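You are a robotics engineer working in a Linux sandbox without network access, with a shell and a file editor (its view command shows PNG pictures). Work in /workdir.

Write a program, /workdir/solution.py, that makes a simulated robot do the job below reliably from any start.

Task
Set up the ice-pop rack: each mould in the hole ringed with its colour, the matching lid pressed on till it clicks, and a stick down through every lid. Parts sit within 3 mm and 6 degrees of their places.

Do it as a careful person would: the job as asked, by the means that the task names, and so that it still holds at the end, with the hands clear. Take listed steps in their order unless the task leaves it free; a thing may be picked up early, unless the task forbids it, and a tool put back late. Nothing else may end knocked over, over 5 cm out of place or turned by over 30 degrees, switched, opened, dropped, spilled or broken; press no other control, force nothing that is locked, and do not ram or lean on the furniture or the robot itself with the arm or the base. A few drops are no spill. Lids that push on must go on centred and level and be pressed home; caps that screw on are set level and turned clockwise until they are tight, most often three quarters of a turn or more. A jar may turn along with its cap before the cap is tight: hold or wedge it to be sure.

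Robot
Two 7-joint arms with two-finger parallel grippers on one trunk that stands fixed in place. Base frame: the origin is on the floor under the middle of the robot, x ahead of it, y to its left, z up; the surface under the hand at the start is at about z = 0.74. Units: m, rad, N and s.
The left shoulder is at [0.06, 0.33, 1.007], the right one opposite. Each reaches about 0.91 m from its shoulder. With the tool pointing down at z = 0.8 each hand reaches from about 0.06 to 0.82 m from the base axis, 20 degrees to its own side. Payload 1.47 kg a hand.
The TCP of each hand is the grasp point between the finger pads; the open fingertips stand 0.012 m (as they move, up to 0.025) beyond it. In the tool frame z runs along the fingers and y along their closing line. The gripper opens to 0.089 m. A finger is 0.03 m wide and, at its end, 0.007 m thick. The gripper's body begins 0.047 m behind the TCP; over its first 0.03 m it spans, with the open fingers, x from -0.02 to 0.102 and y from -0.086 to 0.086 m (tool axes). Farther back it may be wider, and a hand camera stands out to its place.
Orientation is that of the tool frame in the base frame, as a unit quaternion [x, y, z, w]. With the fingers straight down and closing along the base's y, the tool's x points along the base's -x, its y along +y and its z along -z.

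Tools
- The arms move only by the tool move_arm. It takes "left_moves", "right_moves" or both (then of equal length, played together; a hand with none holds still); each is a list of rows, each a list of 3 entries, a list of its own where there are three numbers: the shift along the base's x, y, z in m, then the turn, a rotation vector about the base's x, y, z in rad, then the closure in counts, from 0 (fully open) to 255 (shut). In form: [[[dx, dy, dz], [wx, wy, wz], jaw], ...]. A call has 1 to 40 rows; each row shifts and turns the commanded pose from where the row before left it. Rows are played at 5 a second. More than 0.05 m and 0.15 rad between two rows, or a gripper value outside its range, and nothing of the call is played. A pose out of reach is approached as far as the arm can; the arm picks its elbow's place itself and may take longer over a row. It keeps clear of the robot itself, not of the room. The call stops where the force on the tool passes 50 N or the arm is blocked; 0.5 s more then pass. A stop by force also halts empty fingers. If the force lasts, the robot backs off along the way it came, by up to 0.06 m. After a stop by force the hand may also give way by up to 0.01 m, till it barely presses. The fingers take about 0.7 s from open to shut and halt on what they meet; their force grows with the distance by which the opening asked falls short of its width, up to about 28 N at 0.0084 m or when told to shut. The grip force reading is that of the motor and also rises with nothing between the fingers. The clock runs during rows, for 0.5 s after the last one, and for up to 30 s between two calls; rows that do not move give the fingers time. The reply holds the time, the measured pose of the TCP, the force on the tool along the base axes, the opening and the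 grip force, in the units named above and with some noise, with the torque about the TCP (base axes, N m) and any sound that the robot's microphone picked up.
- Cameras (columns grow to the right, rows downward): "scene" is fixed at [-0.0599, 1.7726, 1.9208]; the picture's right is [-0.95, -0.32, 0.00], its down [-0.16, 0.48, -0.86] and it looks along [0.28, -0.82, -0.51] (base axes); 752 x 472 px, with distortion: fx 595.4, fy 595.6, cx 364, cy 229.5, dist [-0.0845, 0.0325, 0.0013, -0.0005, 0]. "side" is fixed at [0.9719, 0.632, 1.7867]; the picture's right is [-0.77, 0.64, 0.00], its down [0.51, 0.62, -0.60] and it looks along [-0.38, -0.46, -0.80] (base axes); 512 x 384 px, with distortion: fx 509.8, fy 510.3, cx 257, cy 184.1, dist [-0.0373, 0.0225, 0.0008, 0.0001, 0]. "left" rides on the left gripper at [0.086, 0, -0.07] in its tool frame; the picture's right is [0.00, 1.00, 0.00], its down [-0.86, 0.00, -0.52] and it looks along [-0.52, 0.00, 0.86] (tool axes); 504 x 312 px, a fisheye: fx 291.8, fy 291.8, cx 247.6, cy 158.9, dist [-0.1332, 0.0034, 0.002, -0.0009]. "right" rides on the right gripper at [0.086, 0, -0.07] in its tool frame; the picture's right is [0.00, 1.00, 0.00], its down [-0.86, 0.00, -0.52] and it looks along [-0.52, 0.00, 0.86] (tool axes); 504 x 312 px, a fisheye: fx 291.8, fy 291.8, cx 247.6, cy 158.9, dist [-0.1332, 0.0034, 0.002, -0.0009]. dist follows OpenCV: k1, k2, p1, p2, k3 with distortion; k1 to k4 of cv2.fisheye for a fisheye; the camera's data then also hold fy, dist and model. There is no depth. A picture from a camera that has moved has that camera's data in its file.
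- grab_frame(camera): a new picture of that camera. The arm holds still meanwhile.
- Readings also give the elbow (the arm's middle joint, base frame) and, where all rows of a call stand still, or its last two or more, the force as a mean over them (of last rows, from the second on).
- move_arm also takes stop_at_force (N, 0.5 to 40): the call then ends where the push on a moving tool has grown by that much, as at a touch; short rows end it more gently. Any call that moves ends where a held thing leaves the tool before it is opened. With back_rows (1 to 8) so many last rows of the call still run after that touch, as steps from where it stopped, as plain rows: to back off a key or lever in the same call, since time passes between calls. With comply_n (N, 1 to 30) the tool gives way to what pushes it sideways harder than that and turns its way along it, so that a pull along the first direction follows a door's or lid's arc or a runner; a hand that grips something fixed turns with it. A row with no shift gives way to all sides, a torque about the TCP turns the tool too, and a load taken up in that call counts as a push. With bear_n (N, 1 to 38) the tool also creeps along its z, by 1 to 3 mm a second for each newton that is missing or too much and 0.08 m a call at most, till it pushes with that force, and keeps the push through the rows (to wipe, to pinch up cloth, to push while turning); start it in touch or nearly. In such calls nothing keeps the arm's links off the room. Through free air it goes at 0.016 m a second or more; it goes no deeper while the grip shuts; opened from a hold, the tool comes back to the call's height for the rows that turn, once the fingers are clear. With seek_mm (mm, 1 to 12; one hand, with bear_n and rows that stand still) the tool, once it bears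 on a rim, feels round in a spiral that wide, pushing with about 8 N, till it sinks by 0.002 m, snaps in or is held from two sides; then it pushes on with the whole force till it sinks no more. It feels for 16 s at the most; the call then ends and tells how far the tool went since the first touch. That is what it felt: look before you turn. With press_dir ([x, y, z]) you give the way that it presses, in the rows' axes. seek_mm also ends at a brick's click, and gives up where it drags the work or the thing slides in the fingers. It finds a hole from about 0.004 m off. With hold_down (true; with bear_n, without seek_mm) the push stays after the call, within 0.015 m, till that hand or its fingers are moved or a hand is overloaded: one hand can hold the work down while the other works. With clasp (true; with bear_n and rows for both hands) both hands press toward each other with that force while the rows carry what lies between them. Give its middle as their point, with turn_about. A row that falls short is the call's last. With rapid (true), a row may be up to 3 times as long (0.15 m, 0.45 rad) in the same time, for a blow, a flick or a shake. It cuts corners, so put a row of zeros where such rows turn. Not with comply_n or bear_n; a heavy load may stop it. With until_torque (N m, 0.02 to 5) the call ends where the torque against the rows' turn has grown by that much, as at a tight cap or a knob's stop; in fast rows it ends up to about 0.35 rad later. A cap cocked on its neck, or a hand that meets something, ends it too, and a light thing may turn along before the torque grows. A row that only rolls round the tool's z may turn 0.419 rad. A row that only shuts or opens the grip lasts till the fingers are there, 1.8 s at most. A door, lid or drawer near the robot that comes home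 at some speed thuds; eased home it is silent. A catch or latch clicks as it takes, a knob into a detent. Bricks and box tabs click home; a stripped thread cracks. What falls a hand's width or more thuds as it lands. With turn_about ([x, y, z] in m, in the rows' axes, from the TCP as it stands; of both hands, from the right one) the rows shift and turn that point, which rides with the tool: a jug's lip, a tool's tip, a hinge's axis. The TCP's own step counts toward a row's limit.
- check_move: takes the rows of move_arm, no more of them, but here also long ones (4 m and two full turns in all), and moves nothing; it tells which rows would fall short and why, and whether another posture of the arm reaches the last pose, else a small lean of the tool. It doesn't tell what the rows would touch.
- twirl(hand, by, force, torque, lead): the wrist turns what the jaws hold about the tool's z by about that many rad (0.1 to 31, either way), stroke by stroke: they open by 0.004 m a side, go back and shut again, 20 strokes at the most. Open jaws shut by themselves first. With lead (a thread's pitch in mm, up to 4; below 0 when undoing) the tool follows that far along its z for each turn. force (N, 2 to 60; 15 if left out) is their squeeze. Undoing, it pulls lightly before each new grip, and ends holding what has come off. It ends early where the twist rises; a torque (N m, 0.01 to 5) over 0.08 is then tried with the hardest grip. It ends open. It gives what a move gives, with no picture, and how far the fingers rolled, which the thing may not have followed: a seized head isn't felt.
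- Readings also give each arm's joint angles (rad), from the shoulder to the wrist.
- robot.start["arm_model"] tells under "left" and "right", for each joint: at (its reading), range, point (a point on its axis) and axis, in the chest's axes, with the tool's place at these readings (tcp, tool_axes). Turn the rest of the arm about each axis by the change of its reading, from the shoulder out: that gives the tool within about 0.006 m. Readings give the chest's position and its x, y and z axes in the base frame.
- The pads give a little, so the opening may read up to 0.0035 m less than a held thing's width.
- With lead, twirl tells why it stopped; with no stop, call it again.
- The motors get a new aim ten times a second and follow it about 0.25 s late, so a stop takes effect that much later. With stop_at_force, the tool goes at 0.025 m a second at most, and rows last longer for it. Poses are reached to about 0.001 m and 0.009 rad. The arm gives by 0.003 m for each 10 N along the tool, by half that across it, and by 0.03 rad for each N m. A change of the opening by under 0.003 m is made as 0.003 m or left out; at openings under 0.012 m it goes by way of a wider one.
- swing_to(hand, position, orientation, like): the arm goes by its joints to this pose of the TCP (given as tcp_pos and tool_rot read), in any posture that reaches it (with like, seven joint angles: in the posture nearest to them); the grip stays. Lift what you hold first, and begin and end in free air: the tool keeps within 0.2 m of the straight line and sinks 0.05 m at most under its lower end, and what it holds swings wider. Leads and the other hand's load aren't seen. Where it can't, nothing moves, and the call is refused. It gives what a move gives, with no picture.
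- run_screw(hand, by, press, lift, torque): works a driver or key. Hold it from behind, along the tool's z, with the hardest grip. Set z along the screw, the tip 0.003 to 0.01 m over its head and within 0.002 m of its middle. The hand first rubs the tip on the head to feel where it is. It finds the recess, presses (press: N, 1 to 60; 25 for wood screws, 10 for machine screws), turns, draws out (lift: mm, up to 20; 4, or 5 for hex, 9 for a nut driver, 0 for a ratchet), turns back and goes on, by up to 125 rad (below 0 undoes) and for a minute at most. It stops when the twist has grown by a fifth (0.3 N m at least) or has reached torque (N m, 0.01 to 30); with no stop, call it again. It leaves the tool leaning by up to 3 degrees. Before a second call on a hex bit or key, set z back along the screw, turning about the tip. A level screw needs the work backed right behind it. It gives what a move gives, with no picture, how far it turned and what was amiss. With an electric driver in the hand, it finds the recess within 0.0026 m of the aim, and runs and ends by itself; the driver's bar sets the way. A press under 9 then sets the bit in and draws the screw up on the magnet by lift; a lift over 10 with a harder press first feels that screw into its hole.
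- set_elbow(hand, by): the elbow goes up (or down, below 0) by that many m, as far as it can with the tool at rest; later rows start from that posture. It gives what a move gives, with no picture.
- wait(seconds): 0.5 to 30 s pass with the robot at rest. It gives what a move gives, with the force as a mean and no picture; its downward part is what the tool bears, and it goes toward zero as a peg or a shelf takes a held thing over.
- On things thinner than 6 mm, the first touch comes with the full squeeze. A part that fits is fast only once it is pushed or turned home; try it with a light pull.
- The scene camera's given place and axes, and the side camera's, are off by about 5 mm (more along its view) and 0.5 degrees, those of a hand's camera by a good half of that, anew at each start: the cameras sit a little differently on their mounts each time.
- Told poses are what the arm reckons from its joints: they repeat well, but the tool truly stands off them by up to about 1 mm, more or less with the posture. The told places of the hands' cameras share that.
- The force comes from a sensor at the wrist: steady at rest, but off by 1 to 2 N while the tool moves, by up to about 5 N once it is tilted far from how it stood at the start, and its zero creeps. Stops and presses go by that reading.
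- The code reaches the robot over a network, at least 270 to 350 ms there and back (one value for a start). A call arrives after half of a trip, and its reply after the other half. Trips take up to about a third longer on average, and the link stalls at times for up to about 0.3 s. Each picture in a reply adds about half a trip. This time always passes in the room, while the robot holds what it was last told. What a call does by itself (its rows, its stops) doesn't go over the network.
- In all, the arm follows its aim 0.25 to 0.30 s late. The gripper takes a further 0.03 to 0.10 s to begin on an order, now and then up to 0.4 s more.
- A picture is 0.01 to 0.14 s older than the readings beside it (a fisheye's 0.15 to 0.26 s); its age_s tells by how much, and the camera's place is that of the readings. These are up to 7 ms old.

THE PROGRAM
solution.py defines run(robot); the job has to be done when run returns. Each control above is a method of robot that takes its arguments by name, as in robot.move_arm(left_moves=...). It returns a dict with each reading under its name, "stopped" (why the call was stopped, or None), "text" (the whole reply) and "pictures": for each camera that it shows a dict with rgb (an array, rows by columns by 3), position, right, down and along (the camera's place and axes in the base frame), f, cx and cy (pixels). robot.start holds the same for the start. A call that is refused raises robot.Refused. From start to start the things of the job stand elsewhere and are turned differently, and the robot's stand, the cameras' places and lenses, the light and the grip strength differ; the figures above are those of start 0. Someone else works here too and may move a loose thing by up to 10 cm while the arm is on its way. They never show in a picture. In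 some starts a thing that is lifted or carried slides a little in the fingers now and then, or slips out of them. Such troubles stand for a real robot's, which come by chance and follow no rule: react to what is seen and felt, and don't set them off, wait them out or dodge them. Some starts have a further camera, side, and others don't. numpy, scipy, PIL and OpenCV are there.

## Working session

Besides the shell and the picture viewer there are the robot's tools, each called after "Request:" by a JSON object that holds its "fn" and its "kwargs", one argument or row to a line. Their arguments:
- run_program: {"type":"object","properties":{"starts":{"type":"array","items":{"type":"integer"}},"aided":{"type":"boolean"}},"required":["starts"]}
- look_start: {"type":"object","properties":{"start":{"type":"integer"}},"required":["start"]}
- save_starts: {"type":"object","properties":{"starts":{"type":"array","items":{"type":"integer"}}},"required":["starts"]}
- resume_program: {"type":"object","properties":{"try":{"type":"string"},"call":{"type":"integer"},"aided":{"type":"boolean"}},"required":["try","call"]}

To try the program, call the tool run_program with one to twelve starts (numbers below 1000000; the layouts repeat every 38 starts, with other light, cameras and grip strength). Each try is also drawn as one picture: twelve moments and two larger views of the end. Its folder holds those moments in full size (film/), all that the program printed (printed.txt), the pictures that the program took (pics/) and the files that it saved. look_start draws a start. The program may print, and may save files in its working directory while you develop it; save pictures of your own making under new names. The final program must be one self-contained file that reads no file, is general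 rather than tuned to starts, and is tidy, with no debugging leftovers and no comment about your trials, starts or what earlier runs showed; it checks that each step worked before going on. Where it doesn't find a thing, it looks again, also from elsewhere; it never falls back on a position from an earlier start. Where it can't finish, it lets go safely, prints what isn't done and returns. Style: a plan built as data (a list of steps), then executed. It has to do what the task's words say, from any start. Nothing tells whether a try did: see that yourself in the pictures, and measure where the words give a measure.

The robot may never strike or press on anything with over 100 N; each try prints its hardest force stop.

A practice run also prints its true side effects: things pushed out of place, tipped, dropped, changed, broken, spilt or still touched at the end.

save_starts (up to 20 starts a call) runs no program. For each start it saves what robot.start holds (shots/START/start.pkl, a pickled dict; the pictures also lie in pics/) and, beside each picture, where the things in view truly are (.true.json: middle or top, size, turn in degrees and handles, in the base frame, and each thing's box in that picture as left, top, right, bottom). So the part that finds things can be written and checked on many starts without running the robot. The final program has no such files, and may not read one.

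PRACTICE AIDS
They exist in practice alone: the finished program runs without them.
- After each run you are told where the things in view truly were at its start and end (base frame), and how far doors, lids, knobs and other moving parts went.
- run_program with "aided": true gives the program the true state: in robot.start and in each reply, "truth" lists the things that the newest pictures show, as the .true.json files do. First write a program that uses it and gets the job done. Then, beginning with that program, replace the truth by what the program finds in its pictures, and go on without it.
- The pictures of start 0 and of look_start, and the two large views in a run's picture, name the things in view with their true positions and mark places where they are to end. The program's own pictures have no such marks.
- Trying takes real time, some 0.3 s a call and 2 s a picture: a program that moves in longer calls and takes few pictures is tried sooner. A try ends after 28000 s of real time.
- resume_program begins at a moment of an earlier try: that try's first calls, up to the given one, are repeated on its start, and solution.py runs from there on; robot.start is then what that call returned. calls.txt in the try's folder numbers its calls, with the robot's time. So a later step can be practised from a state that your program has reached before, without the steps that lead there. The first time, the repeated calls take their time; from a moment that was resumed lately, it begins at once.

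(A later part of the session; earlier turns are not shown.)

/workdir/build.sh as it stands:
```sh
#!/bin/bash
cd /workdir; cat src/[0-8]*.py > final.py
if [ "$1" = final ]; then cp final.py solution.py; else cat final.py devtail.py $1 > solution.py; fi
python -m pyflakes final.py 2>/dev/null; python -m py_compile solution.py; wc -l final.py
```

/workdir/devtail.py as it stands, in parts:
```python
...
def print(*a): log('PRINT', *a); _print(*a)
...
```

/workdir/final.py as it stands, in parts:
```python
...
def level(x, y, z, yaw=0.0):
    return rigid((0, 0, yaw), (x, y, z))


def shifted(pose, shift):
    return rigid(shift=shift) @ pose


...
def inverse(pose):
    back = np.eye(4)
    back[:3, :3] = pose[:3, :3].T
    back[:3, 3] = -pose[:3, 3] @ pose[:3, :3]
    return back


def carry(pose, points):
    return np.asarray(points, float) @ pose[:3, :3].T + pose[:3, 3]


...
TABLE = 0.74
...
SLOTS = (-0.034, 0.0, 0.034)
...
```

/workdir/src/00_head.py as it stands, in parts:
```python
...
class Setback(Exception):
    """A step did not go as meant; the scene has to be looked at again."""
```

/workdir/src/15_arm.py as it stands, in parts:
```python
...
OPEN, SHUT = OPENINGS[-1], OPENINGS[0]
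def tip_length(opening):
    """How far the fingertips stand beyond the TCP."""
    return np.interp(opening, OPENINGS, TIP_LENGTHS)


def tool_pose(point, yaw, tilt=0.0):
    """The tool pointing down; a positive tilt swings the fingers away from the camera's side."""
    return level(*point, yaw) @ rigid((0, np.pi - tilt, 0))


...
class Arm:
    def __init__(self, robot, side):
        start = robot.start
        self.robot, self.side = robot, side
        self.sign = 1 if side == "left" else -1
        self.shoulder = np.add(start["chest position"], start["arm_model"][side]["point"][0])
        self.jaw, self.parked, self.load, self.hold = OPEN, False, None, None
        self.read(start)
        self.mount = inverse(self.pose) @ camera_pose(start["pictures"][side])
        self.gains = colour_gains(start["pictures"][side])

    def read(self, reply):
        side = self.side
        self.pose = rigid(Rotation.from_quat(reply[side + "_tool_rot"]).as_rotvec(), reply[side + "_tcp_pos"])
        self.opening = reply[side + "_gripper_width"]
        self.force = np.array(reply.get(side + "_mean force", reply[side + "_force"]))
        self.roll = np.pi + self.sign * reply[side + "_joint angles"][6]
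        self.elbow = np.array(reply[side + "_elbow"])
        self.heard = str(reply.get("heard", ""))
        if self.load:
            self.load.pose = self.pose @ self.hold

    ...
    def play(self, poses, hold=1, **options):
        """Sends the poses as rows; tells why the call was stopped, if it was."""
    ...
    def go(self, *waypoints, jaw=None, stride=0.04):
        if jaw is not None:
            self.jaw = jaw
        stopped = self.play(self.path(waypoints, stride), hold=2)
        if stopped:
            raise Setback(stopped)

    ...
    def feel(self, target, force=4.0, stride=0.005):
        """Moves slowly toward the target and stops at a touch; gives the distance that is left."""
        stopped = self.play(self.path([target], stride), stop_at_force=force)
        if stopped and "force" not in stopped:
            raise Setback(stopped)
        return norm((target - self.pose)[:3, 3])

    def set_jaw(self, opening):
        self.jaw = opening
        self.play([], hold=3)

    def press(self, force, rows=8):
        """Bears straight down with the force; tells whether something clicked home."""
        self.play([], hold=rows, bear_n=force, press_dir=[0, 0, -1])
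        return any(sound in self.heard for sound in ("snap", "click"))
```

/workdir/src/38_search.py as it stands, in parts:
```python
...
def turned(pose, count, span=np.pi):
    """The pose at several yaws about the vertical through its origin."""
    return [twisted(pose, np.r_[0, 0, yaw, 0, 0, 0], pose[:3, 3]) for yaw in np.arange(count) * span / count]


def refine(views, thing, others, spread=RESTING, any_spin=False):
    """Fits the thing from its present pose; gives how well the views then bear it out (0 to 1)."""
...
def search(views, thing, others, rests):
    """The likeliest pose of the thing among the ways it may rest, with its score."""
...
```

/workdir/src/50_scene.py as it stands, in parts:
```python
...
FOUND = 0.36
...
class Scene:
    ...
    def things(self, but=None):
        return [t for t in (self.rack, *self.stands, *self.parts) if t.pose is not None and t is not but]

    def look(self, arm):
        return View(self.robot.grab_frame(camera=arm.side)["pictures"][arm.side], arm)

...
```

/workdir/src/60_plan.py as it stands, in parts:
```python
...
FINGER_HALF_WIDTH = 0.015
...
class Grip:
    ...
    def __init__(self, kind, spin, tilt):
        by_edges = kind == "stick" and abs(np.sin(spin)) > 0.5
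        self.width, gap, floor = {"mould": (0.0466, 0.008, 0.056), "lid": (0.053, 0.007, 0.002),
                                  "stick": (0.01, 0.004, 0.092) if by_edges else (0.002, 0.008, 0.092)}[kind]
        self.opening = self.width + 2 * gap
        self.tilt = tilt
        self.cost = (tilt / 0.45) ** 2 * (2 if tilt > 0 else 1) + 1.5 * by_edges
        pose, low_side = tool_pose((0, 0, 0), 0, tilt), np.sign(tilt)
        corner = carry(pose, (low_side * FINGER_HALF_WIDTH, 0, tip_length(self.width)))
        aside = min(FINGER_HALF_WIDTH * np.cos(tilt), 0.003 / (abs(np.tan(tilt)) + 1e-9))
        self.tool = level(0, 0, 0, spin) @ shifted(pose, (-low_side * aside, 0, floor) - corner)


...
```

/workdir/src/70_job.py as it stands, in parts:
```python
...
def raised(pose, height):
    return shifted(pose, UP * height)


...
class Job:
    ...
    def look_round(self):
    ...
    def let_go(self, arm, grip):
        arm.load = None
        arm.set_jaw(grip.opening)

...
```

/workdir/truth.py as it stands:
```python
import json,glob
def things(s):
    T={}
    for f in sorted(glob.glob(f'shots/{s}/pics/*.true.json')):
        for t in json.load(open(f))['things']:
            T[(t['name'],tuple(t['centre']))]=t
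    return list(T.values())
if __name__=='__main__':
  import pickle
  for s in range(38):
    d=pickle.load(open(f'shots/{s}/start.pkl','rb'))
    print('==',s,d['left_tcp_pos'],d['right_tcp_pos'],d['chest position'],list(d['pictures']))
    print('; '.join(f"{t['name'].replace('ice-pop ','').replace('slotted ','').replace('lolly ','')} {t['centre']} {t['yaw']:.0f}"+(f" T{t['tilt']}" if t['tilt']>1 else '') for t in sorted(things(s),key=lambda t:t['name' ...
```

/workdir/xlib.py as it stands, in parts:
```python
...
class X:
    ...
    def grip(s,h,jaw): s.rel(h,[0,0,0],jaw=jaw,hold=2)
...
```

```bash
cd /workdir && cat src/70_job.py devtail.py lib.py
```

```text
# ----------------------------------------------------------------- handling

HOVER = 0.075
ENTRY = {"mould": 0.05, "lid": 0.012, "stick": 0.081}


def raised(pose, height):
    return shifted(pose, UP * height)


def held_spread(arm):
    """The ways that a part can sit differently between the pads."""
    part, none = arm.load, np.zeros(3)
    closing, axis = arm.pose[:3, 1], part.pose[:3, 2]
    across = np.cross(closing, axis)
    lever = part.middle - carry(arm.pose, (0, 0, 0.015))
    turns = [0.03 * closing, 0.006 * across, (0.04 if part.kind == "lid" else 0.005) * axis]
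    shifts = [0.0015 * axis, 0.0012 * across, 0.0005 * closing]
    return np.array([np.r_[turn, np.cross(turn, lever)] for turn in turns] + [np.r_[none, s] for s in shifts]).T


def nearest(poses, pose):
    return min(poses, key=lambda other: norm(turn_of(other @ inverse(pose))))


class Job:
    def __init__(self, robot):
        self.scene = Scene(robot)

    def travel(self, arm, target, jaw=None):
        """Goes up, across above everything on the table and clear of the card, and down to the target."""
        hang = 0.045
        for pose in (arm.pose, target) if arm.load else ():
            hang = max(hang, pose[2, 3] - carry(pose @ arm.hold, arm.load.shape.corners)[:, 2].min())
        ends = [raised(pose, max(0, CLEAR_HEIGHT + hang - pose[2, 3])) for pose in (arm.pose, target)]
        clear = list(ends)
        for index in (0, 1):
            for _ in range(8):
                if clear[index][0, 3] > 0.6 and self.scene.room_at(clear[index][:3, 3]) < 0.13:
                    clear[index] = shifted(clear[index], 0.02 * unit((arm.shoulder - clear[index][:3, 3]) * (1, 1, 0)))
        arm.parked = False
        arm.go(ends[0], *clear, ends[1], target, jaw=jaw)
        arm.raise_elbow()

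    def park(self, arm):
        if not arm.parked:
            point = np.array([0.38, 0.52 * arm.sign, LOOKOUT_HEIGHT])
            self.travel(arm, tool_pose(point, arm.bearing(point) + np.clip(arm.roll, 1.6, 4.7)))
            arm.parked = True

    def make_way(self, arm):
        for other in self.scene.arms:
            if other is not arm:
                self.park(other)

    def look_round(self):
        views = []
        for arm in self.scene.arms:
            self.make_way(arm)
            for x, y, yaw in LOOKOUTS[::1 if (arm.roll - np.pi) * arm.sign < 0 else -1]:
                self.travel(arm, tool_pose((x, y * arm.sign, LOOKOUT_HEIGHT), np.radians(yaw * arm.sign)), OPEN)
                views.append(self.scene.look(arm))
        return views

    def survey(self):
        scene = self.scene
        views = [View(scene.robot.start["pictures"][arm.side], arm) for arm in scene.arms]
        scene.find_all(views + self.look_round())

    def pick(self, part, route):
        scene, arm, grip = self.scene, route.arm, route.grip
        self.make_way(arm)
        self.travel(arm, raised(part.pose @ grip.tool, HOVER), grip.opening)
        view = scene.look(arm)
        if part.kind == "stick":
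            before = part.pose
            stand = min(scene.stands, key=lambda stand: norm(stand.middle - part.middle))
            offset = inverse(stand.pose) @ part.pose
            refine([view], stand, scene.things(), SLIGHT)
            part.pose = stand.pose @ offset
        elif refine([view], part, scene.things()) < FOUND:
            raise Setback(f"the {part} is not where it was")
        target = part.pose @ grip.tool
        arm.go(raised(target, 0.045))
        if arm.feel(target, 5.0, 0.008) > 0.003:
            raise Setback(f"the fingers met something on their way to the {part}")
        arm.set_jaw(SHUT)
        if abs(arm.opening - grip.width) > 0.0035 or arm.opening < 0.001:
            raise Setback(f"the fingers did not close on the {part}")
        arm.load, arm.hold = part, inverse(grip.tool)
        arm.go(raised(arm.pose, lift_height(scene, part, part.pose)), stride=0.02)

    def check_load(self, arm, view):
        part = arm.load
        score = refine([view], part, self.scene.things(), held_spread(arm))
        arm.hold = inverse(arm.pose) @ part.pose

    def aim(self, arm, colour, goal):
        """Brings the held part just above its place, going by pictures of both; gives the tool's pose at that place."""
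        scene, part = self.scene, arm.load
        height = ENTRY[part.kind] + 0.008
        in_rack = inverse(scene.rack.pose) @ goal
        self.travel(arm, raised(goal @ inverse(arm.hold), height))
        for _ in range(3):
            view = scene.look(arm)
            self.check_load(arm, view)
            scene.track_rack([view])
            target = scene.rack.pose @ in_rack @ inverse(arm.hold)
            error = raised(target, height) @ inverse(arm.pose)
            off = norm(carry(error, part.middle) - part.middle)
            arm.settle(raised(target, height))
            if off < 0.003 and norm(turn_of(error)) < 0.03:
                break
        return target

    def let_go(self, arm, grip):
        arm.load = None
        arm.set_jaw(grip.opening)

    def seat_mould(self, arm, grip, target):
        if arm.feel(raised(target, 0.001)) > 0.015:
            raise Setback("the mould did not go into its hole")
        self.let_go(arm, grip)

    def press_lid(self, arm, grip, target):
        left = arm.feel(target, 3.0, 0.002)
        if left > 0.0045:
            raise Setback("the lid caught on the rim")
        clicked = "snap" in arm.heard or arm.press(22)
        self.let_go(arm, grip)
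        if not clicked:
            raise Setback("the lid did not click")

    def insert_stick(self, arm, grip, target):
        if arm.feel(raised(target, 0.002), 3.0) > 0.05:
            raise Setback("the stick did not go into the slot")
        self.let_go(arm, grip)

    def put(self, part, colour, route):
        scene, arm = self.scene, route.arm
        target = self.aim(arm, colour, route.goal)
        {"mould": self.seat_mould, "lid": self.press_lid, "stick": self.insert_stick}[part.kind](arm, route.grip, target)
        scene.seated[part] = colour
        arm.go(raised(arm.pose, HOVER), stride=0.025)
        view = scene.look(arm)
        scene.track_rack([view])
        refine([view], part, scene.things(), SEATED)

    def fit(self, kind, colour):
        scene = self.scene
        if kind == "stick":
            open_colours = [c for c in HOLES if c not in [c for p, c in scene.seated.items() if p.kind == "stick"]]
            spare = [stick for stick in scene.sticks if stick not in scene.seated]
            routes = [[best_route(scene, stick, stick.pose, turned(raised(scene.lids[c].pose, -0.062), 2, 2 * np.pi))
                       for stick in spare] for c in open_colours]
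            rows, columns = linear_sum_assignment([[route.cost for route in row] for row in routes])
            row = open_colours.index(colour)
            part, route = spare[columns[row]], routes[row][columns[row]]
        else:
            part = (scene.moulds if kind == "mould" else scene.lids)[colour]
            route = best_route(scene, part, part.pose, turned(scene.place_of(part), 24 if kind == "mould" else 2, 2 * np.pi))
        self.pick(part, route)
        self.put(part, colour, route)


SEATED = np.diag([0.02, 0.02, 0.04, 0.0007, 0.0007, 0.002])


def run(robot):
    job = Job(robot)
    plan = [("survey",)] + [("fit", kind, colour) for kind in ("mould", "lid", "stick") for colour in HOLES]
    for name, *arguments in plan:
        getattr(job, name)(*arguments)
    for arm in job.scene.arms:
        job.park(arm)


# ================================================================= development only
import pickle, time, traceback, sys
np.set_printoptions(suppress=True, linewidth=200, precision=1)
LOG = []
def log(*a): LOG.append(' '.join(str(x) for x in a))
class Proxy:
    def __init__(s, robot):
        s.r, s.start, s.Refused, s.rec, s.n, s.truth, s.t = robot, robot.start, robot.Refused, [], 0, robot.start.get('truth'), 0
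    def __getattr__(s, name):
        def call(**kw):
            s.n += 1
            try: r = getattr(s.r, name)(**kw)
            except s.Refused as e:
                log(f'  #{s.n} {name} REFUSED {e}'); s.rec.append((name, kw, str(e))); raise
            c = dict(r)
            if c.get('pictures'): c['pictures'] = {k: {a: b for a, b in v.items() if a != 'rgb'} for k, v in c['pictures'].items()}
            s.rec.append((name, kw, c))
            if name == 'grab_frame': s.truth = r.get('truth'); log(f'  #{s.n} look {kw["camera"]} pic{sum(x[0]=="grab_frame" for x in s.rec)}')
            elif name != 'check_move':
                h = kw.get('hand') or ('left' if 'left_moves' in kw else 'right'); s.t = r['t']
                o = {k: v for k, v in kw.items() if not k.endswith('moves') and k not in ('hand', 'press_dir')}
                log(f"  #{s.n} t{r['t']} {name[:4]} {h[0]} n{len(kw.get(h+'_moves', []))} {o or ''} p{np.array(r[h+'_tcp_pos'])*1000} F{r[h+'_force']} w{r[h+'_gripper_width']*1000:.1f} q7 {np.degrees(r[h+'_joint angles'][6]):.0f} el{r[h+'_elbow'][2]:.2f}",
                    'STOP ' + r['stopped'] if r['stopped'] else '', 'HEARD ' + str(r['heard']) if 'heard' in r else '',
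                    [l[:160] for l in r['text'].split('\n') if not l.startswith(('left', 'right', 'chest', 't:', 'truth', 'stopped', 'heard'))] or '')
            return r
        return call
def versus(thing):
    T = [t for t in (PROXY.truth or []) if t['name'].endswith(thing.kind) and (thing.kind in ('stick', 'rack') or t['name'].startswith(thing.colour))]
    if not T or thing.pose is None: return ''
    t = min(T, key=lambda t: norm(thing.middle - t['centre']))
    return f"| err {(thing.middle - t['centre'])*1000} yaw {np.degrees(wrap(yaw_of(thing.pose) - np.radians(t['yaw']), np.pi)):.1f} truetilt {t['tilt']}"
def where(thing):
    return 'nowhere' if thing.pose is None else f"{thing.middle*1000} yaw {np.degrees(yaw_of(thing.pose)):.1f} lean {np.degrees(lean_of(thing.pose)):.1f}"
DEPTH = [0]
def hook(owner, name, before=None, after=None, quiet=False):
    inner = owner[name] if isinstance(owner, dict) else getattr(owner, name, None)
    if inner is None: return
    def outer(*a, **k):
        memo = before(*a, **k) if before and not DEPTH[0] else None
        DEPTH[0] += quiet
        try: r = inner(*a, **k)
        finally: DEPTH[0] -= quiet
        if after and not DEPTH[0]: after(r, memo, *a, **k)
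        return r
    owner.__setitem__(name, outer) if isinstance(owner, dict) else setattr(owner, name, outer)
def _refined(r, memo, views, thing, others, *a, **k):
    log(f'    refine {thing} {r:.2f} (e {edge_support(views, thing, others):.2f}) {where(thing)} moved {(thing.middle-memo)*1000}', versus(thing))
    if 'SHOW' in globals(): SHOW(views, thing, others)
hook(globals(), 'refine', lambda views, thing, *a, **k: thing.middle, _refined)
def _searched(r, memo, views, thing, *a, **k):
    keep, thing.pose = thing.pose, r[1]; log(f'    search {thing} {r[0]:.2f} {where(thing)}', versus(thing)); thing.pose = keep
hook(globals(), 'search', None, _searched, True)
hook(Scene, 'track_rack', lambda s, *a: s.rack.middle, lambda r, m, s, views: log(f'    rack e {edge_support(views, s.rack, s.things()):.2f} moved {(s.rack.middle-m)*1000}', versus(s.rack)))
hook(Job, 'pick', lambda s, part, route: log(f'PICK {part} {where(part)} by {route.arm.side} tilt {np.degrees(route.grip.tilt):.0f} w {route.grip.width} cost {route.cost:.1f}'))
hook(Job, 'put', lambda s, part, *a: log(f'PUT {part}'))
Setback.__init__ = lambda s, *a: log('!! SETBACK', *a)
_run, _print = run, print
def print(*a): log('PRINT', *a); _print(*a)
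def run(robot):
    global PROXY
    PROXY = Proxy(robot); t0 = time.process_time()
    try: _run(PROXY)
    except Exception: log(traceback.format_exc()); _print(traceback.format_exc()[-400:])
    finally:
        log('cpu', time.process_time() - t0)
        if not hasattr(robot, 'replay'):
            open('log.txt', 'w').write('\n'.join(LOG) + '\n')
            pickle.dump((robot.start, PROXY.rec), open('rec.pkl', 'wb'))
import os; os.environ['OMP_NUM_THREADS']='1'; os.environ['OPENBLAS_NUM_THREADS']='1'
import glob,pickle,time,sys
for _f in sorted(glob.glob('/workdir/src/[0-8]*.py')): exec(compile(open(_f).read(),_f,'exec'))
np.set_printoptions(suppress=True,linewidth=200,precision=2)
from truth import things as true_things
class FakeRobot: pass
def load_survey(s,run='007'):
    d=pickle.load(open(f'/workdir/runs/{run}_start{s}/survey.pkl','rb'))
    r=FakeRobot(); r.start=dict(d['start']); r.start['pictures']={v['side']:v['pic'] for v in d['views'][:2]}
    arms={h:Arm(r,h) for h in('left','right')}; views=[]; T={}
    for v in d['views']:
        a=arms[v['side']]; a.pose=v['pose']; a.opening=v['opening']; views.append(View(v['pic'],a)); views[-1].rgb=v['pic']['rgb']
        for t in v['truth'] or []: T[(t['name'],tuple(t['centre']))]=t
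    return r,arms,views,list(T.values())
def mont(ims,cols,out):
    H=max(i.shape[0] for i in ims); W=max(i.shape[1] for i in ims); rows=(len(ims)+cols-1)//cols
    M=np.zeros((rows*H,cols*W,3),np.uint8)
    for k,i in enumerate(ims): M[k//cols*H:k//cols*H+i.shape[0],k%cols*W:k%cols*W+i.shape[1]]=i
    cv2.imwrite(out,M[:,:,::-1])
def overlay(v,things,s=1,box=None):
    im=cv2.resize(v.rgb,None,fx=s,fy=s,interpolation=cv2.INTER_CUBIC)
    for t in things:
        e=Edges(v,t,things,2)
        for u in (e.pixels+0.5)*s-0.5: cv2.circle(im,tuple(np.round(u*16).astype(int)),8+4*s,(0,255,255),-1,cv2.LINE_AA,4)
    return im if box is None else im[box[1]*s:box[3]*s,box[0]*s:box[2]*s]
def load_scene(s):
    r,arms,views,T=load_survey(s); sc=Scene(r)
    for v in views: v.arm=sc.arms[v.arm.side=='right']
    return sc,views,T
```

```bash
cd /workdir && ls runs runs/008_start3; wc runs/008_start3/log.txt; cut -c1-210 runs/008_start3/log.txt | sed -n '28,75p'
```

```text
runs:
003_start0
004_start0
005_start0
006_start0
006_start3
006_start7
007_start12
007_start15
007_start17
007_start25
007_start28
007_start30
007_start31
007_start33
007_start36
007_start5
007_start7
007_start9
008_start3

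runs/008_start3:
calls.txt
film
film.png
pics
printed.txt
solution.pywc: runs/008_start3/log.txt: No such file or directory
cut: runs/008_start3/log.txt: No such file or directory
```

```bash
cd /workdir && cut -c1-210 runs/008_start3/log.txt | tail -n 75
```

```text
cut: runs/008_start3/log.txt: No such file or directory
```

```bash
cd /workdir && cat runs/008_start3/printed.txt | tail -30; wc runs/008_start3/calls.txt; tail -12 runs/008_start3/calls.txt | cut -c1-200; ls runs/008_start3/pics | wc -l; ls runs/007_start5 runs/008_start3/film; find / -name log.txt -mmin -600 2>/dev/null | head; find / -name rec.pkl 2>/dev/null | head
```

```text
"solution.py", line 1174, in put
    {"mould": self.seat_mould, "lid": self.press_lid, "stick": self.insert_stick}[part.kind](arm, route.grip, target)
    ~~~~~~~~~~~~~~~~~~~~~~~~~~~~~~~~~~~~~~~~~~~~~~~~~~~~~~~~~~~~~~~~~~~~~~~~~~~~~~~~~~~~~~~~^^^^^^^^^^^^^^^^^^^^^^^^^
  File "solution.py", line 1164, in press_lid
    raise Setback("the lid did not click")
<run_path>.Setback: the lid did not click

 161  644 3317 runs/008_start3/calls.txt
150 367.6 s move_arm
151 370.4 s move_arm
152 372.0 s move_arm
153 373.7 s move_arm
154 378.1 s move_arm
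155 378.4 s grab_frame
156 380.1 s move_arm
157 381.5 s move_arm
158 382.9 s move_arm
159 386.3 s move_arm
160 388.7 s move_arm
161 390.8 s move_arm
74
runs/007_start5:
calls.txt
film
film.png
log.txt
pics
printed.txt
solution.py
survey.pkl

runs/008_start3/film:
00_0s.png
01_18s.png
02_38s.png
03_88s.png
04_106s.png
05_127s.png
06_149s.png
07_182s.png
08_219s.png
09_279s.png
10_338s.png
11_391s.png
/workdir/runs/007_start36/log.txt
/workdir/runs/007_start25/log.txt
/workdir/runs/007_start9/log.txt
/workdir/runs/007_start17/log.txt
/workdir/runs/007_start33/log.txt
/workdir/runs/007_start31/log.txt
/workdir/runs/007_start15/log.txt
/workdir/runs/007_start30/log.txt
/workdir/runs/007_start5/log.txt
/workdir/runs/007_start7/log.txt
```

```bash
cd /workdir && python - <<'E'
import re
def sub(f,a,b,n=1):
    s=open(f).read(); assert a in s,(f,a); open(f,'w').write(s.replace(a,b,n))
sub('devtail.py',"if not hasattr(robot, 'replay'):","if 'REPLAY' not in globals():")
sub('devtail.py',"if name == 'grab_frame': s.truth = r.get('truth');","if name == 'grab_frame': s.truth = r.get('truth') or s.truth;")
sub('src/15_arm.py','''        self.heard = str(reply.get("heard", ""))
''','''        self.heard += str(reply.get("heard", ""))
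''')
sub('src/15_arm.py','self.jaw, self.parked, self.load, self.hold = OPEN, False, None, None','self.jaw, self.parked, self.load, self.hold, self.heard = OPEN, False, None, None, ""')
sub('src/15_arm.py','''        """Bears straight down with the force; tells whether something clicked home."""
        self.play([], hold=rows, bear_n=force, press_dir=[0, 0, -1])
        return any(sound in self.heard for sound in ("snap", "click"))
''','''        """Bears straight down with the force."""
        self.play([], hold=rows, bear_n=force, press_dir=[0, 0, -1])

    @property
    def clicked(self):
        return "snap" in self.heard or "click" in self.heard
''')
sub('src/70_job.py','''        left = arm.feel(target, 3.0, 0.002)
        if left > 0.0045:
            raise Setback("the lid caught on the rim")
        clicked = "snap" in arm.heard or arm.press(22)
        self.let_go(arm, grip)
        if not clicked:
            raise Setback("the lid did not click")
''','''        lid, arm.heard = arm.load, ""
        left = arm.feel(target, 3.0, 0.002)
        if left > 0.0045:
            raise Setback("the lid caught on the rim")
        if not arm.clicked:
            arm.press(18)
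        self.let_go(arm, grip)
        if not arm.clicked:
            on_top = target @ inverse(grip.tool) @ level(0, 0, 0, grip.spin) @ fingertips_on(0.012, PRESS_OPENING, grip.tilt)
            arm.go(raised(on_top, 0.008), stride=0.01)
            arm.set_jaw(PRESS_OPENING)
            arm.feel(raised(on_top, -0.004), 3.0, 0.002)
            for force in 28, 38:
                if not arm.clicked:
                    arm.press(force)
        if not arm.clicked:
            raise Setback("the lid did not click")
''')
sub('src/70_job.py','HOVER = 0.075\n','''HOVER = 0.075
PRESS_OPENING = 0.041
''')
sub('src/70_job.py','def held_spread(arm):','''def fingertips_on(height, opening, tilt):
    pose = tool_pose((0, 0, 0), 0, tilt)
    corner = carry(pose, (np.sign(tilt) * FINGER_HALF_WIDTH, 0, tip_length(opening)))
    return shifted(pose, (0, 0, height) - corner)


def held_spread(arm):''')
sub('src/60_plan.py','self.tilt = tilt\n','self.spin, self.tilt = spin, tilt\n')
sub('src/70_job.py','''    for name, *arguments in plan:
        getattr(job, name)(*arguments)
''','''    for name, *arguments in plan:
        for attempt in range(3):
            try:
                getattr(job, name)(*arguments)
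                break
            except Setback as why:
                print(arguments, why)
                job.recover()
''')
sub('src/70_job.py','''    def fit(self, kind, colour):''','''    def recover(self):
        scene = self.scene
        for arm in scene.arms:
            if not arm.parked:
                scene.look(arm)
                arm.go(raised(arm.pose, 0.03))
                scene.look(arm)
                if arm.load and arm.opening > 0.0008:
                    raise RuntimeError("still holding")
                arm.load = None
        views = self.look_round()
        for part in (*scene.stands, *scene.lids.values(), *scene.moulds.values()):
            if part not in scene.seated and refine(views, part, scene.things()) < FOUND:
                rests = turned(level(0, 0, TABLE), 12 if part.kind == "stand" else 1)
                score, part.pose = search(views, part, scene.things(part), rests)
                if score < FOUND:
                    raise RuntimeError("lost")
        for stand, sticks in zip(scene.stands, (scene.sticks[:3], scene.sticks[3:])):
            for stick, offset in zip(sticks, SLOTS):
                if stick not in scene.seated:
                    stick.pose = stand.pose @ level(offset, 0, 0.01)

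    def fit(self, kind, colour):''')
E
./build.sh
```

```text
1255 final.py
```

Request:
{"fn": "run_program", "kwargs": {
  "starts": [3,1,2,4],
  "aided": true
}}

```text
start 3: the program ran to its end; ended at 310 s after 126 calls; force stops 0; side effects: ip lid green is still touched; picture: runs/009_start3/film.png
truly, at the start (base frame, m): ice-pop rack middle [0.534, -0.022, 0.77], turned 2.0 degrees; red ice-pop mould middle [0.537, -0.169, 0.777], turned 86.0 degrees; lolly stick middle [0.672, 0.273, 0.807], turned -90.0 degrees; yellow ice-pop mould middle [0.643, 0.139, 0.777], turned 112.0 degrees; lolly stick middle [0.672, 0.239, 0.807], turned -90.0 degrees; green ice-pop mould middle [0.302, -0.144, 0.777], turned -133.0 degrees; lolly stick middle [0.672, 0.205, 0.807], turned -90.0 degrees; purple ice-pop mould middle [0.538, 0.393, 0.777], turned -131.0 degrees; lolly stick middle [0.672, -0.263, 0.807], turned -90.0 degrees; white ice-pop mould middle [0.679, -0.207, 0.777], turned -42.0 degrees; lolly stick middle [0.672, -0.297, 0.807], turned -90.0 degrees; orange ice-pop mould middle [0.576, 0.305, 0.777], turned -21.0 degrees; lolly stick middle [0.672, -0.331, 0.807], turned -90.0 degrees; red slotted lid middle [0.393, 0.251, 0.749], turned -127.0 degrees; yellow slotted lid middle [0.404, -0.276, 0.749], turned 35.0 degrees; green slotted lid middle [0.621, -0.454, 0.749], turned -31.0 degrees
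truly, at the end (base frame, m): ice-pop rack middle [0.534, -0.022, 0.77], turned 2.0 degrees; red ice-pop mould middle [0.452, 0.02, 0.787], turned 119.0 degrees; lolly stick middle [0.672, 0.273, 0.807], turned -90.0 degrees; yellow ice-pop mould middle [0.533, 0.023, 0.787], turned 68.0 degrees; lolly stick middle [0.672, 0.239, 0.807], turned -90.0 degrees; green ice-pop mould middle [0.613, 0.027, 0.787], turned -99.0 degrees; lolly stick middle [0.672, 0.205, 0.807], turned -90.0 degrees; purple ice-pop mould middle [0.456, -0.06, 0.787], turned 172.0 degrees; white ice-pop mould middle [0.536, -0.057, 0.787], turned -23.0 degrees; orange ice-pop mould middle [0.616, -0.053, 0.787], turned -80.0 degrees; red slotted lid middle [0.393, 0.251, 0.749], turned -127.0 degrees; yellow slotted lid middle [0.404, -0.276, 0.749], turned 35.0 degrees; green slotted lid middle [0.612, 0.028, 0.862], turned 3.0 degrees; purple slotted lid middle [0.737, 0.097, 0.749], turned 10.0 degrees; white slotted lid middle [0.425, 0.14, 0.749], turned 169.0 degrees; orange slotted lid middle [0.834, -0.331, 0.749], turned -95.0 degrees
['lid', 'green'] the lid caught on the rim
he lid caught on the rim

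During handling of the above exception, another exception occurred:

Traceback (most recent call last):
  File "solution.py", line 1319, in run
    try: _run(PROXY)
         ~~~~^^^^^^^
  File "solution.py", line 1253, in run
    job.recover()
    ~~~~~~~~~~~^^
  File "solution.py", line 1209, in recover
    raise RuntimeError("still holding")
RuntimeError: still holding

start 1: the program ran to its end; ended at 458 s after 187 calls; force stops 0; side effects: none; picture: runs/009_start1/film.png
truly, at the start (base frame, m): ice-pop rack middle [0.477, -0.033, 0.77], turned 88.0 degrees; red ice-pop mould middle [0.786, -0.406, 0.777], turned 149.0 degrees; lolly stick middle [0.672, 0.273, 0.807], turned -90.0 degrees; yellow ice-pop mould middle [0.463, 0.164, 0.777], turned -28.0 degrees; lolly stick middle [0.672, 0.239, 0.807], turned -90.0 degrees; green ice-pop mould middle [0.391, -0.426, 0.777], turned -10.0 degrees; lolly stick middle [0.672, 0.205, 0.807], turned -90.0 degrees; purple ice-pop mould middle [0.709, 0.087, 0.777], turned 73.0 degrees; lolly stick middle [0.672, -0.263, 0.807], turned -90.0 degrees; white ice-pop mould middle [0.58, -0.275, 0.777], turned -161.0 degrees; lolly stick middle [0.672, -0.297, 0.807], turned -90.0 degrees; orange ice-pop mould middle [0.75, 0.277, 0.777], turned -4.0 degrees; lolly stick middle [0.672, -0.331, 0.807], turned -90.0 degrees; red slotted lid middle [0.474, 0.269, 0.749], turned 138.0 degrees; yellow slotted lid middle [0.478, -0.242, 0.749], turned 162.0 degrees; green slotted lid middle [0.499, -0.38, 0.749], turned 83.0 degrees
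truly, at the end (base frame, m): ice-pop rack middle [0.477, -0.033, 0.77], turned 88.0 degrees; red ice-pop mould middle [0.428, -0.111, 0.787], turned -168.0 degrees; lolly stick middle [0.672, 0.273, 0.807], turned -90.0 degrees; yellow ice-pop mould middle [0.432, -0.031, 0.787], turned -32.0 degrees; lolly stick middle [0.672, 0.239, 0.807], turned -90.0 degrees; green ice-pop mould middle [0.435, 0.049, 0.787], turned 48.0 degrees; lolly stick middle [0.672, 0.205, 0.807], turned -90.0 degrees; purple ice-pop mould middle [0.508, -0.115, 0.787], turned 42.0 degrees; lolly stick middle [0.672, -0.263, 0.807], turned -90.0 degrees; white ice-pop mould middle [0.511, -0.034, 0.787], turned -134.0 degrees; lolly stick middle [0.672, -0.297, 0.807], turned -90.0 degrees; orange ice-pop mould middle [0.515, 0.045, 0.787], turned -36.0 degrees; lolly stick middle [0.672, -0.331, 0.807], turned -90.0 degrees; red slotted lid middle [0.474, 0.269, 0.749], turned 138.0 degrees; yellow slotted lid middle [0.432, -0.031, 0.825], turned -91.0 degrees; green slotted lid middle [0.435, 0.049, 0.825], turned 89.0 degrees
['lid', 'yellow'] stopped in row 2 (right hand): the held thing left the tool; the commanded pose is now the measured one
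['lid', 'yellow'] the lid did not click
         ~~~~^^^^^^^
  File "solution.py", line 1253, in run
    job.recover()
    ~~~~~~~~~~~^^
  File "solution.py", line 1206, in recover
    arm.go(raised(arm.pose, 0.03))
    ~~~~~~^^^^^^^^^^^^^^^^^^^^^^^^
  File "solution.py", line 324, in go
    raise Setback(stopped)
<run_path>.Setback: stopped in row 2 (right hand): the held thing left the tool; the commanded pose is now the measured one

start 2: the program ran to its end; ended at 447 s after 184 calls; force stops 0; side effects: ip lid red is still touched; picture: runs/009_start2/film.png
truly, at the start (base frame, m): ice-pop rack middle [0.435, -0.07, 0.77], turned -106.0 degrees; red ice-pop mould middle [0.73, -0.314, 0.777], turned 34.0 degrees; lolly stick middle [0.672, 0.273, 0.807], turned -90.0 degrees; yellow ice-pop mould middle [0.647, 0.121, 0.777], turned 118.0 degrees; lolly stick middle [0.672, 0.239, 0.807], turned -90.0 degrees; green ice-pop mould middle [0.624, -0.29, 0.777], turned -113.0 degrees; lolly stick middle [0.672, 0.205, 0.807], turned -90.0 degrees; purple ice-pop mould middle [0.578, 0.243, 0.777], turned -38.0 degrees; lolly stick middle [0.672, -0.263, 0.807], turned -90.0 degrees; white ice-pop mould middle [0.403, -0.281, 0.777], turned 48.0 degrees; lolly stick middle [0.672, -0.297, 0.807], turned -90.0 degrees; orange ice-pop mould middle [0.584, 0.364, 0.777], turned 98.0 degrees; lolly stick middle [0.672, -0.331, 0.807], turned -90.0 degrees; red slotted lid middle [0.353, 0.181, 0.749], turned 30.0 degrees; yellow slotted lid middle [0.404, -0.483, 0.749], turned 72.0 degrees; green slotted lid middle [0.706, -0.163, 0.749], turned -98.0 degrees
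truly, at the end (base frame, m): ice-pop rack middle [0.435, -0.07, 0.77], turned -106.0 degrees; red ice-pop mould middle [0.501, -0.006, 0.787], turned 64.0 degrees; lolly stick middle [0.672, 0.273, 0.807], turned -90.0 degrees; yellow ice-pop mould middle [0.479, -0.082, 0.787], turned 102.0 degrees; lolly stick middle [0.672, 0.239, 0.807], turned -90.0 degrees; green ice-pop mould middle [0.458, -0.159, 0.787], turned -83.0 degrees; lolly stick middle [0.672, 0.205, 0.807], turned -90.0 degrees; purple ice-pop mould middle [0.424, 0.016, 0.787], turned -104.0 degrees; lolly stick middle [0.672, -0.263, 0.807], turned -90.0 degrees; white ice-pop mould middle [0.403, -0.06, 0.787], turned 63.0 degrees; lolly stick middle [0.672, -0.297, 0.807], turned -90.0 degrees; orange ice-pop mould middle [0.381, -0.138, 0.787], turned 36.0 degrees; lolly stick middle [0.672, -0.331, 0.807], turned -90.0 degrees; red slotted lid middle [0.5, -0.006, 0.86], turned 75.0 degrees; yellow slotted lid middle [0.479, -0.082, 0.825], turned 75.0 degrees; green slotted lid middle [0.458, -0.159, 0.825], turned -106.0 degrees
['mould', 'purple'] the fingers did not close on the purple mould
['lid', 'red'] the lid caught on the rim
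he lid caught on the rim

During handling of the above exception, another exception occurred:

Traceback (most recent call last):
  File "solution.py", line 1319, in run
    try: _run(PROXY)
         ~~~~^^^^^^^
  File "solution.py", line 1253, in run
    job.recover()
    ~~~~~~~~~~~^^
  File "solution.py", line 1209, in recover
    raise RuntimeError("still holding")
RuntimeError: still holding

start 4: the program ran to its end; ended at 153 s after 47 calls; force stops 0; side effects: none; picture: runs/009_start4/film.png
truly, at the start (base frame, m): ice-pop rack middle [0.458, -0.026, 0.77], turned 179.0 degrees; red ice-pop mould middle [0.697, -0.075, 0.777], turned -17.0 degrees; lolly stick middle [0.672, 0.273, 0.807], turned -90.0 degrees; yellow ice-pop mould middle [0.672, 0.006, 0.777], turned 3.0 degrees; lolly stick middle [0.672, 0.239, 0.807], turned -90.0 degrees; green ice-pop mould middle [0.603, -0.168, 0.777], turned 81.0 degrees; lolly stick middle [0.672, 0.205, 0.807], turned -90.0 degrees; purple ice-pop mould middle [0.55, 0.291, 0.777], turned 107.0 degrees; lolly stick middle [0.672, -0.263, 0.807], turned -90.0 degrees; white ice-pop mould middle [0.786, -0.283, 0.777], turned 29.0 degrees; lolly stick middle [0.672, -0.297, 0.807], turned -90.0 degrees; orange ice-pop mould middle [0.426, 0.259, 0.777], turned -103.0 degrees; lolly stick middle [0.672, -0.331, 0.807], turned -90.0 degrees; red slotted lid middle [0.616, 0.417, 0.749], turned 161.0 degrees; yellow slotted lid middle [0.347, -0.25, 0.749], turned 52.0 degrees; green slotted lid middle [0.555, -0.309, 0.749], turned 42.0 degrees
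truly, at the end (base frame, m): ice-pop rack middle [0.458, -0.026, 0.77], turned 179.0 degrees; red ice-pop mould middle [0.697, -0.075, 0.777], turned -17.0 degrees; lolly stick middle [0.672, 0.273, 0.807], turned -90.0 degrees; yellow ice-pop mould middle [0.672, 0.006, 0.777], turned 3.0 degrees; lolly stick middle [0.672, 0.239, 0.807], turned -90.0 degrees; green ice-pop mould middle [0.584, -0.278, 0.763], turned 41.0 degrees; lolly stick middle [0.672, 0.205, 0.807], turned -90.0 degrees; purple ice-pop mould middle [0.55, 0.291, 0.777], turned 107.0 degrees; lolly stick middle [0.672, -0.263, 0.807], turned -90.0 degrees; white ice-pop mould middle [0.786, -0.283, 0.777], turned 29.0 degrees; lolly stick middle [0.672, -0.297, 0.807], turned -90.0 degrees; orange ice-pop mould middle [0.426, 0.259, 0.777], turned -103.0 degrees; lolly stick middle [0.672, -0.331, 0.807], turned -90.0 degrees; red slotted lid middle [0.616, 0.417, 0.749], turned 161.0 degrees; yellow slotted lid middle [0.347, -0.25, 0.749], turned 52.0 degrees; green slotted lid middle [0.554, -0.312, 0.749], turned 43.0 degrees
['mould', 'green'] stopped in row 7 (right hand): the held thing left the tool; the commanded pose is now the measured one
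the commanded pose is now the measured one

During handling of the above exception, another exception occurred:

Traceback (most recent call last):
  File "solution.py", line 1319, in run
    try: _run(PROXY)
         ~~~~^^^^^^^
  File "solution.py", line 1253, in run
    job.recover()
    ~~~~~~~~~~~^^
  File "solution.py", line 1217, in recover
    raise RuntimeError("lost")
RuntimeError: lost
```

```bash
cd /workdir; cut -c1-190 runs/009_start3/log.txt | sed -n '/PICK green lid/,/Traceback/p'; echo; cut -c1-190 runs/009_start4/log.txt | sed -n '/PICK green mould/,/#3[5-6] /p'
```

```text
PICK green lid [ 620.4 -453.7  749.3] yaw 148.1 lean 0.0 by right tilt 0 w 0.053 cost 1.3
  #112 t282.5 move l n21  p[ 379.8  520.  1049.3] F[-0.4, 0.5, 0.0] w62.9 q7 15 el1.29   
  #113 t287.4 move r n19  p[ 620.2 -454.2  839.7] F[-0.2, -0.1, 0.1] w66.3 q7 44 el1.22   
  #114 t288.9 set_ r n0 {'by': 0.033655776857346435} p[ 620.3 -454.   839.7] F[-0.2, -0.3, 0.1] w66.3 q7 56 el1.24   
  #115 look right pic27
    refine green lid 0.80 (e 0.87) [ 620.2 -453.3  749.2] yaw 149.7 lean 0.1 moved [-0.2  0.4 -0.1] | err [-0.8  0.7  0.2] yaw 0.7 truetilt 0
  #116 t290.8 move r n3  p[ 620.2 -452.9  808.7] F[-0.4, -0.3, 0.2] w66.3 q7 52 el1.23   
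  #117 t293.6 move r n7 {'stop_at_force': 5.0} p[ 620.  -454.   764.4] F[-0.5, -0.2, 0.3] w66.3 q7 45 el1.20   
  #118 t295.5 move r n3  p[ 620.  -453.8  764.6] F[-0.2, -0.4, 0.4] w53.6 q7 45 el1.20   
  #119 t297.1 move r n4  p[ 620.2 -453.8  796.7] F[-0.3, -0.4, 0.2] w53.6 q7 42 el1.21   
PUT green lid
  #120 t302.6 move r n23  p[612.3  26.6 859.6] F[-0.2, -0.3, 0.2] w53.6 q7 62 el1.17   
  #121 look right pic28
    refine green lid 0.74 (e 0.86) [611.8  26.1 845.2] yaw -178.9 lean 0.6 moved [-0.4 -0.4  0.5] | err [-1.2  0.1  0.2] yaw -0.9 truetilt 0
    rack e 0.86 moved [-0.7  0.1 -0.3] | err [-0.8 -0.5  0.3] yaw 0.5 truetilt 0
  #122 t304.5 move r n3  p[612.   27.9 858.8] F[-0.3, 0.0, 0.0] w53.6 q7 61 el1.17   
  #123 t307.2 move r n11 {'stop_at_force': 3.0} p[612.3  27.8 846.8] F[-0.4, 0.0, -0.1] w53.6 q7 61 el1.16 STOP stopped in row 9 (right hand): the force on the tool changed by as much as was
!! SETBACK the lid caught on the rim
PRINT ['lid', 'green'] the lid caught on the rim
  #124 look right pic29
  #125 t309.1 move r n3  p[612.1  27.7 876.9] F[-0.1, -0.1, -0.3] w53.6 q7 61 el1.17   
  #126 look right pic30
Traceback (most recent call last):

PICK green mould [ 603.3 -167.7  776. ] yaw 0.1 lean 0.1 by right tilt 0 w 0.0466 cost 0.6
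  #20 t89.3 move r n25  p[ 602.7 -169.   893.7] F[-0.2, 0.4, 0.3] w62.8 q7 -3 el1.26   
  #21 look right pic9
    refine green mould 0.63 (e 0.71) [ 602.7 -167.4  776.5] yaw 0.1 lean 0.1 moved [-0.6  0.4  0.5] | err [-0.3  0.6 -0.5] yaw -80.9 truetilt 0
  #22 t91.2 move r n3  p[ 602.4 -166.6  863.2] F[0.2, 0.3, 0.0] w62.8 q7 -4 el1.25   
  #23 t94.0 move r n7 {'stop_at_force': 5.0} p[ 602.5 -168.   819.1] F[0.1, 0.3, 0.2] w62.8 q7 -5 el1.24   
  #24 t95.7 move r n3  p[ 602.5 -168.1  819.4] F[0.1, 0.2, 0.3] w46.4 q7 -5 el1.24   
  #25 t97.8 move r n6  p[ 603.1 -168.2  892. ] F[-0.2, 0.2, -0.1] w46.4 q7 -3 el1.26   
PUT green mould
  #26 t99.8 move r n15  p[ 496.2 -121.   964.4] F[0.0, 0.2, 0.5] w0.0 q7 -2 el1.30 STOP stopped in row 7 (right hand): the held thing left the tool; the commanded pose is now the measured on
!! SETBACK stopped in row 7 (right hand): the held thing left the tool; the commanded pose is now the measured one
PRINT ['mould', 'green'] stopped in row 7 (right hand): the held thing left the tool; the commanded pose is now the measured one
  #27 look right pic10
  #28 t101.7 move r n3  p[ 495.6 -121.5  994.2] F[0.1, 0.3, 0.3] w0.0 q7 -2 el1.30   
  #29 look right pic11
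  #30 t106.4 move r n17  p[ 380.9 -519.2 1050.9] F[0.0, 0.3, 0.4] w0.0 q7 11 el1.29   
  #31 t111.0 move l n19  p[ 580.5  170.7 1050.3] F[0.3, 0.4, -0.2] w88.7 q7 -121 el1.28   
  #32 look left pic12
  #33 t116.4 move l n20  p[ 559.1  149.5 1050.3] F[-0.2, 0.5, 0.0] w88.7 q7 -31 el1.28   
  #34 look left pic13
  #35 t121.7 move l n20  p[ 580.2  149.5 1050.7] F[0.4, 0.3, -0.2] w88.7 q7 57 el1.28   
```

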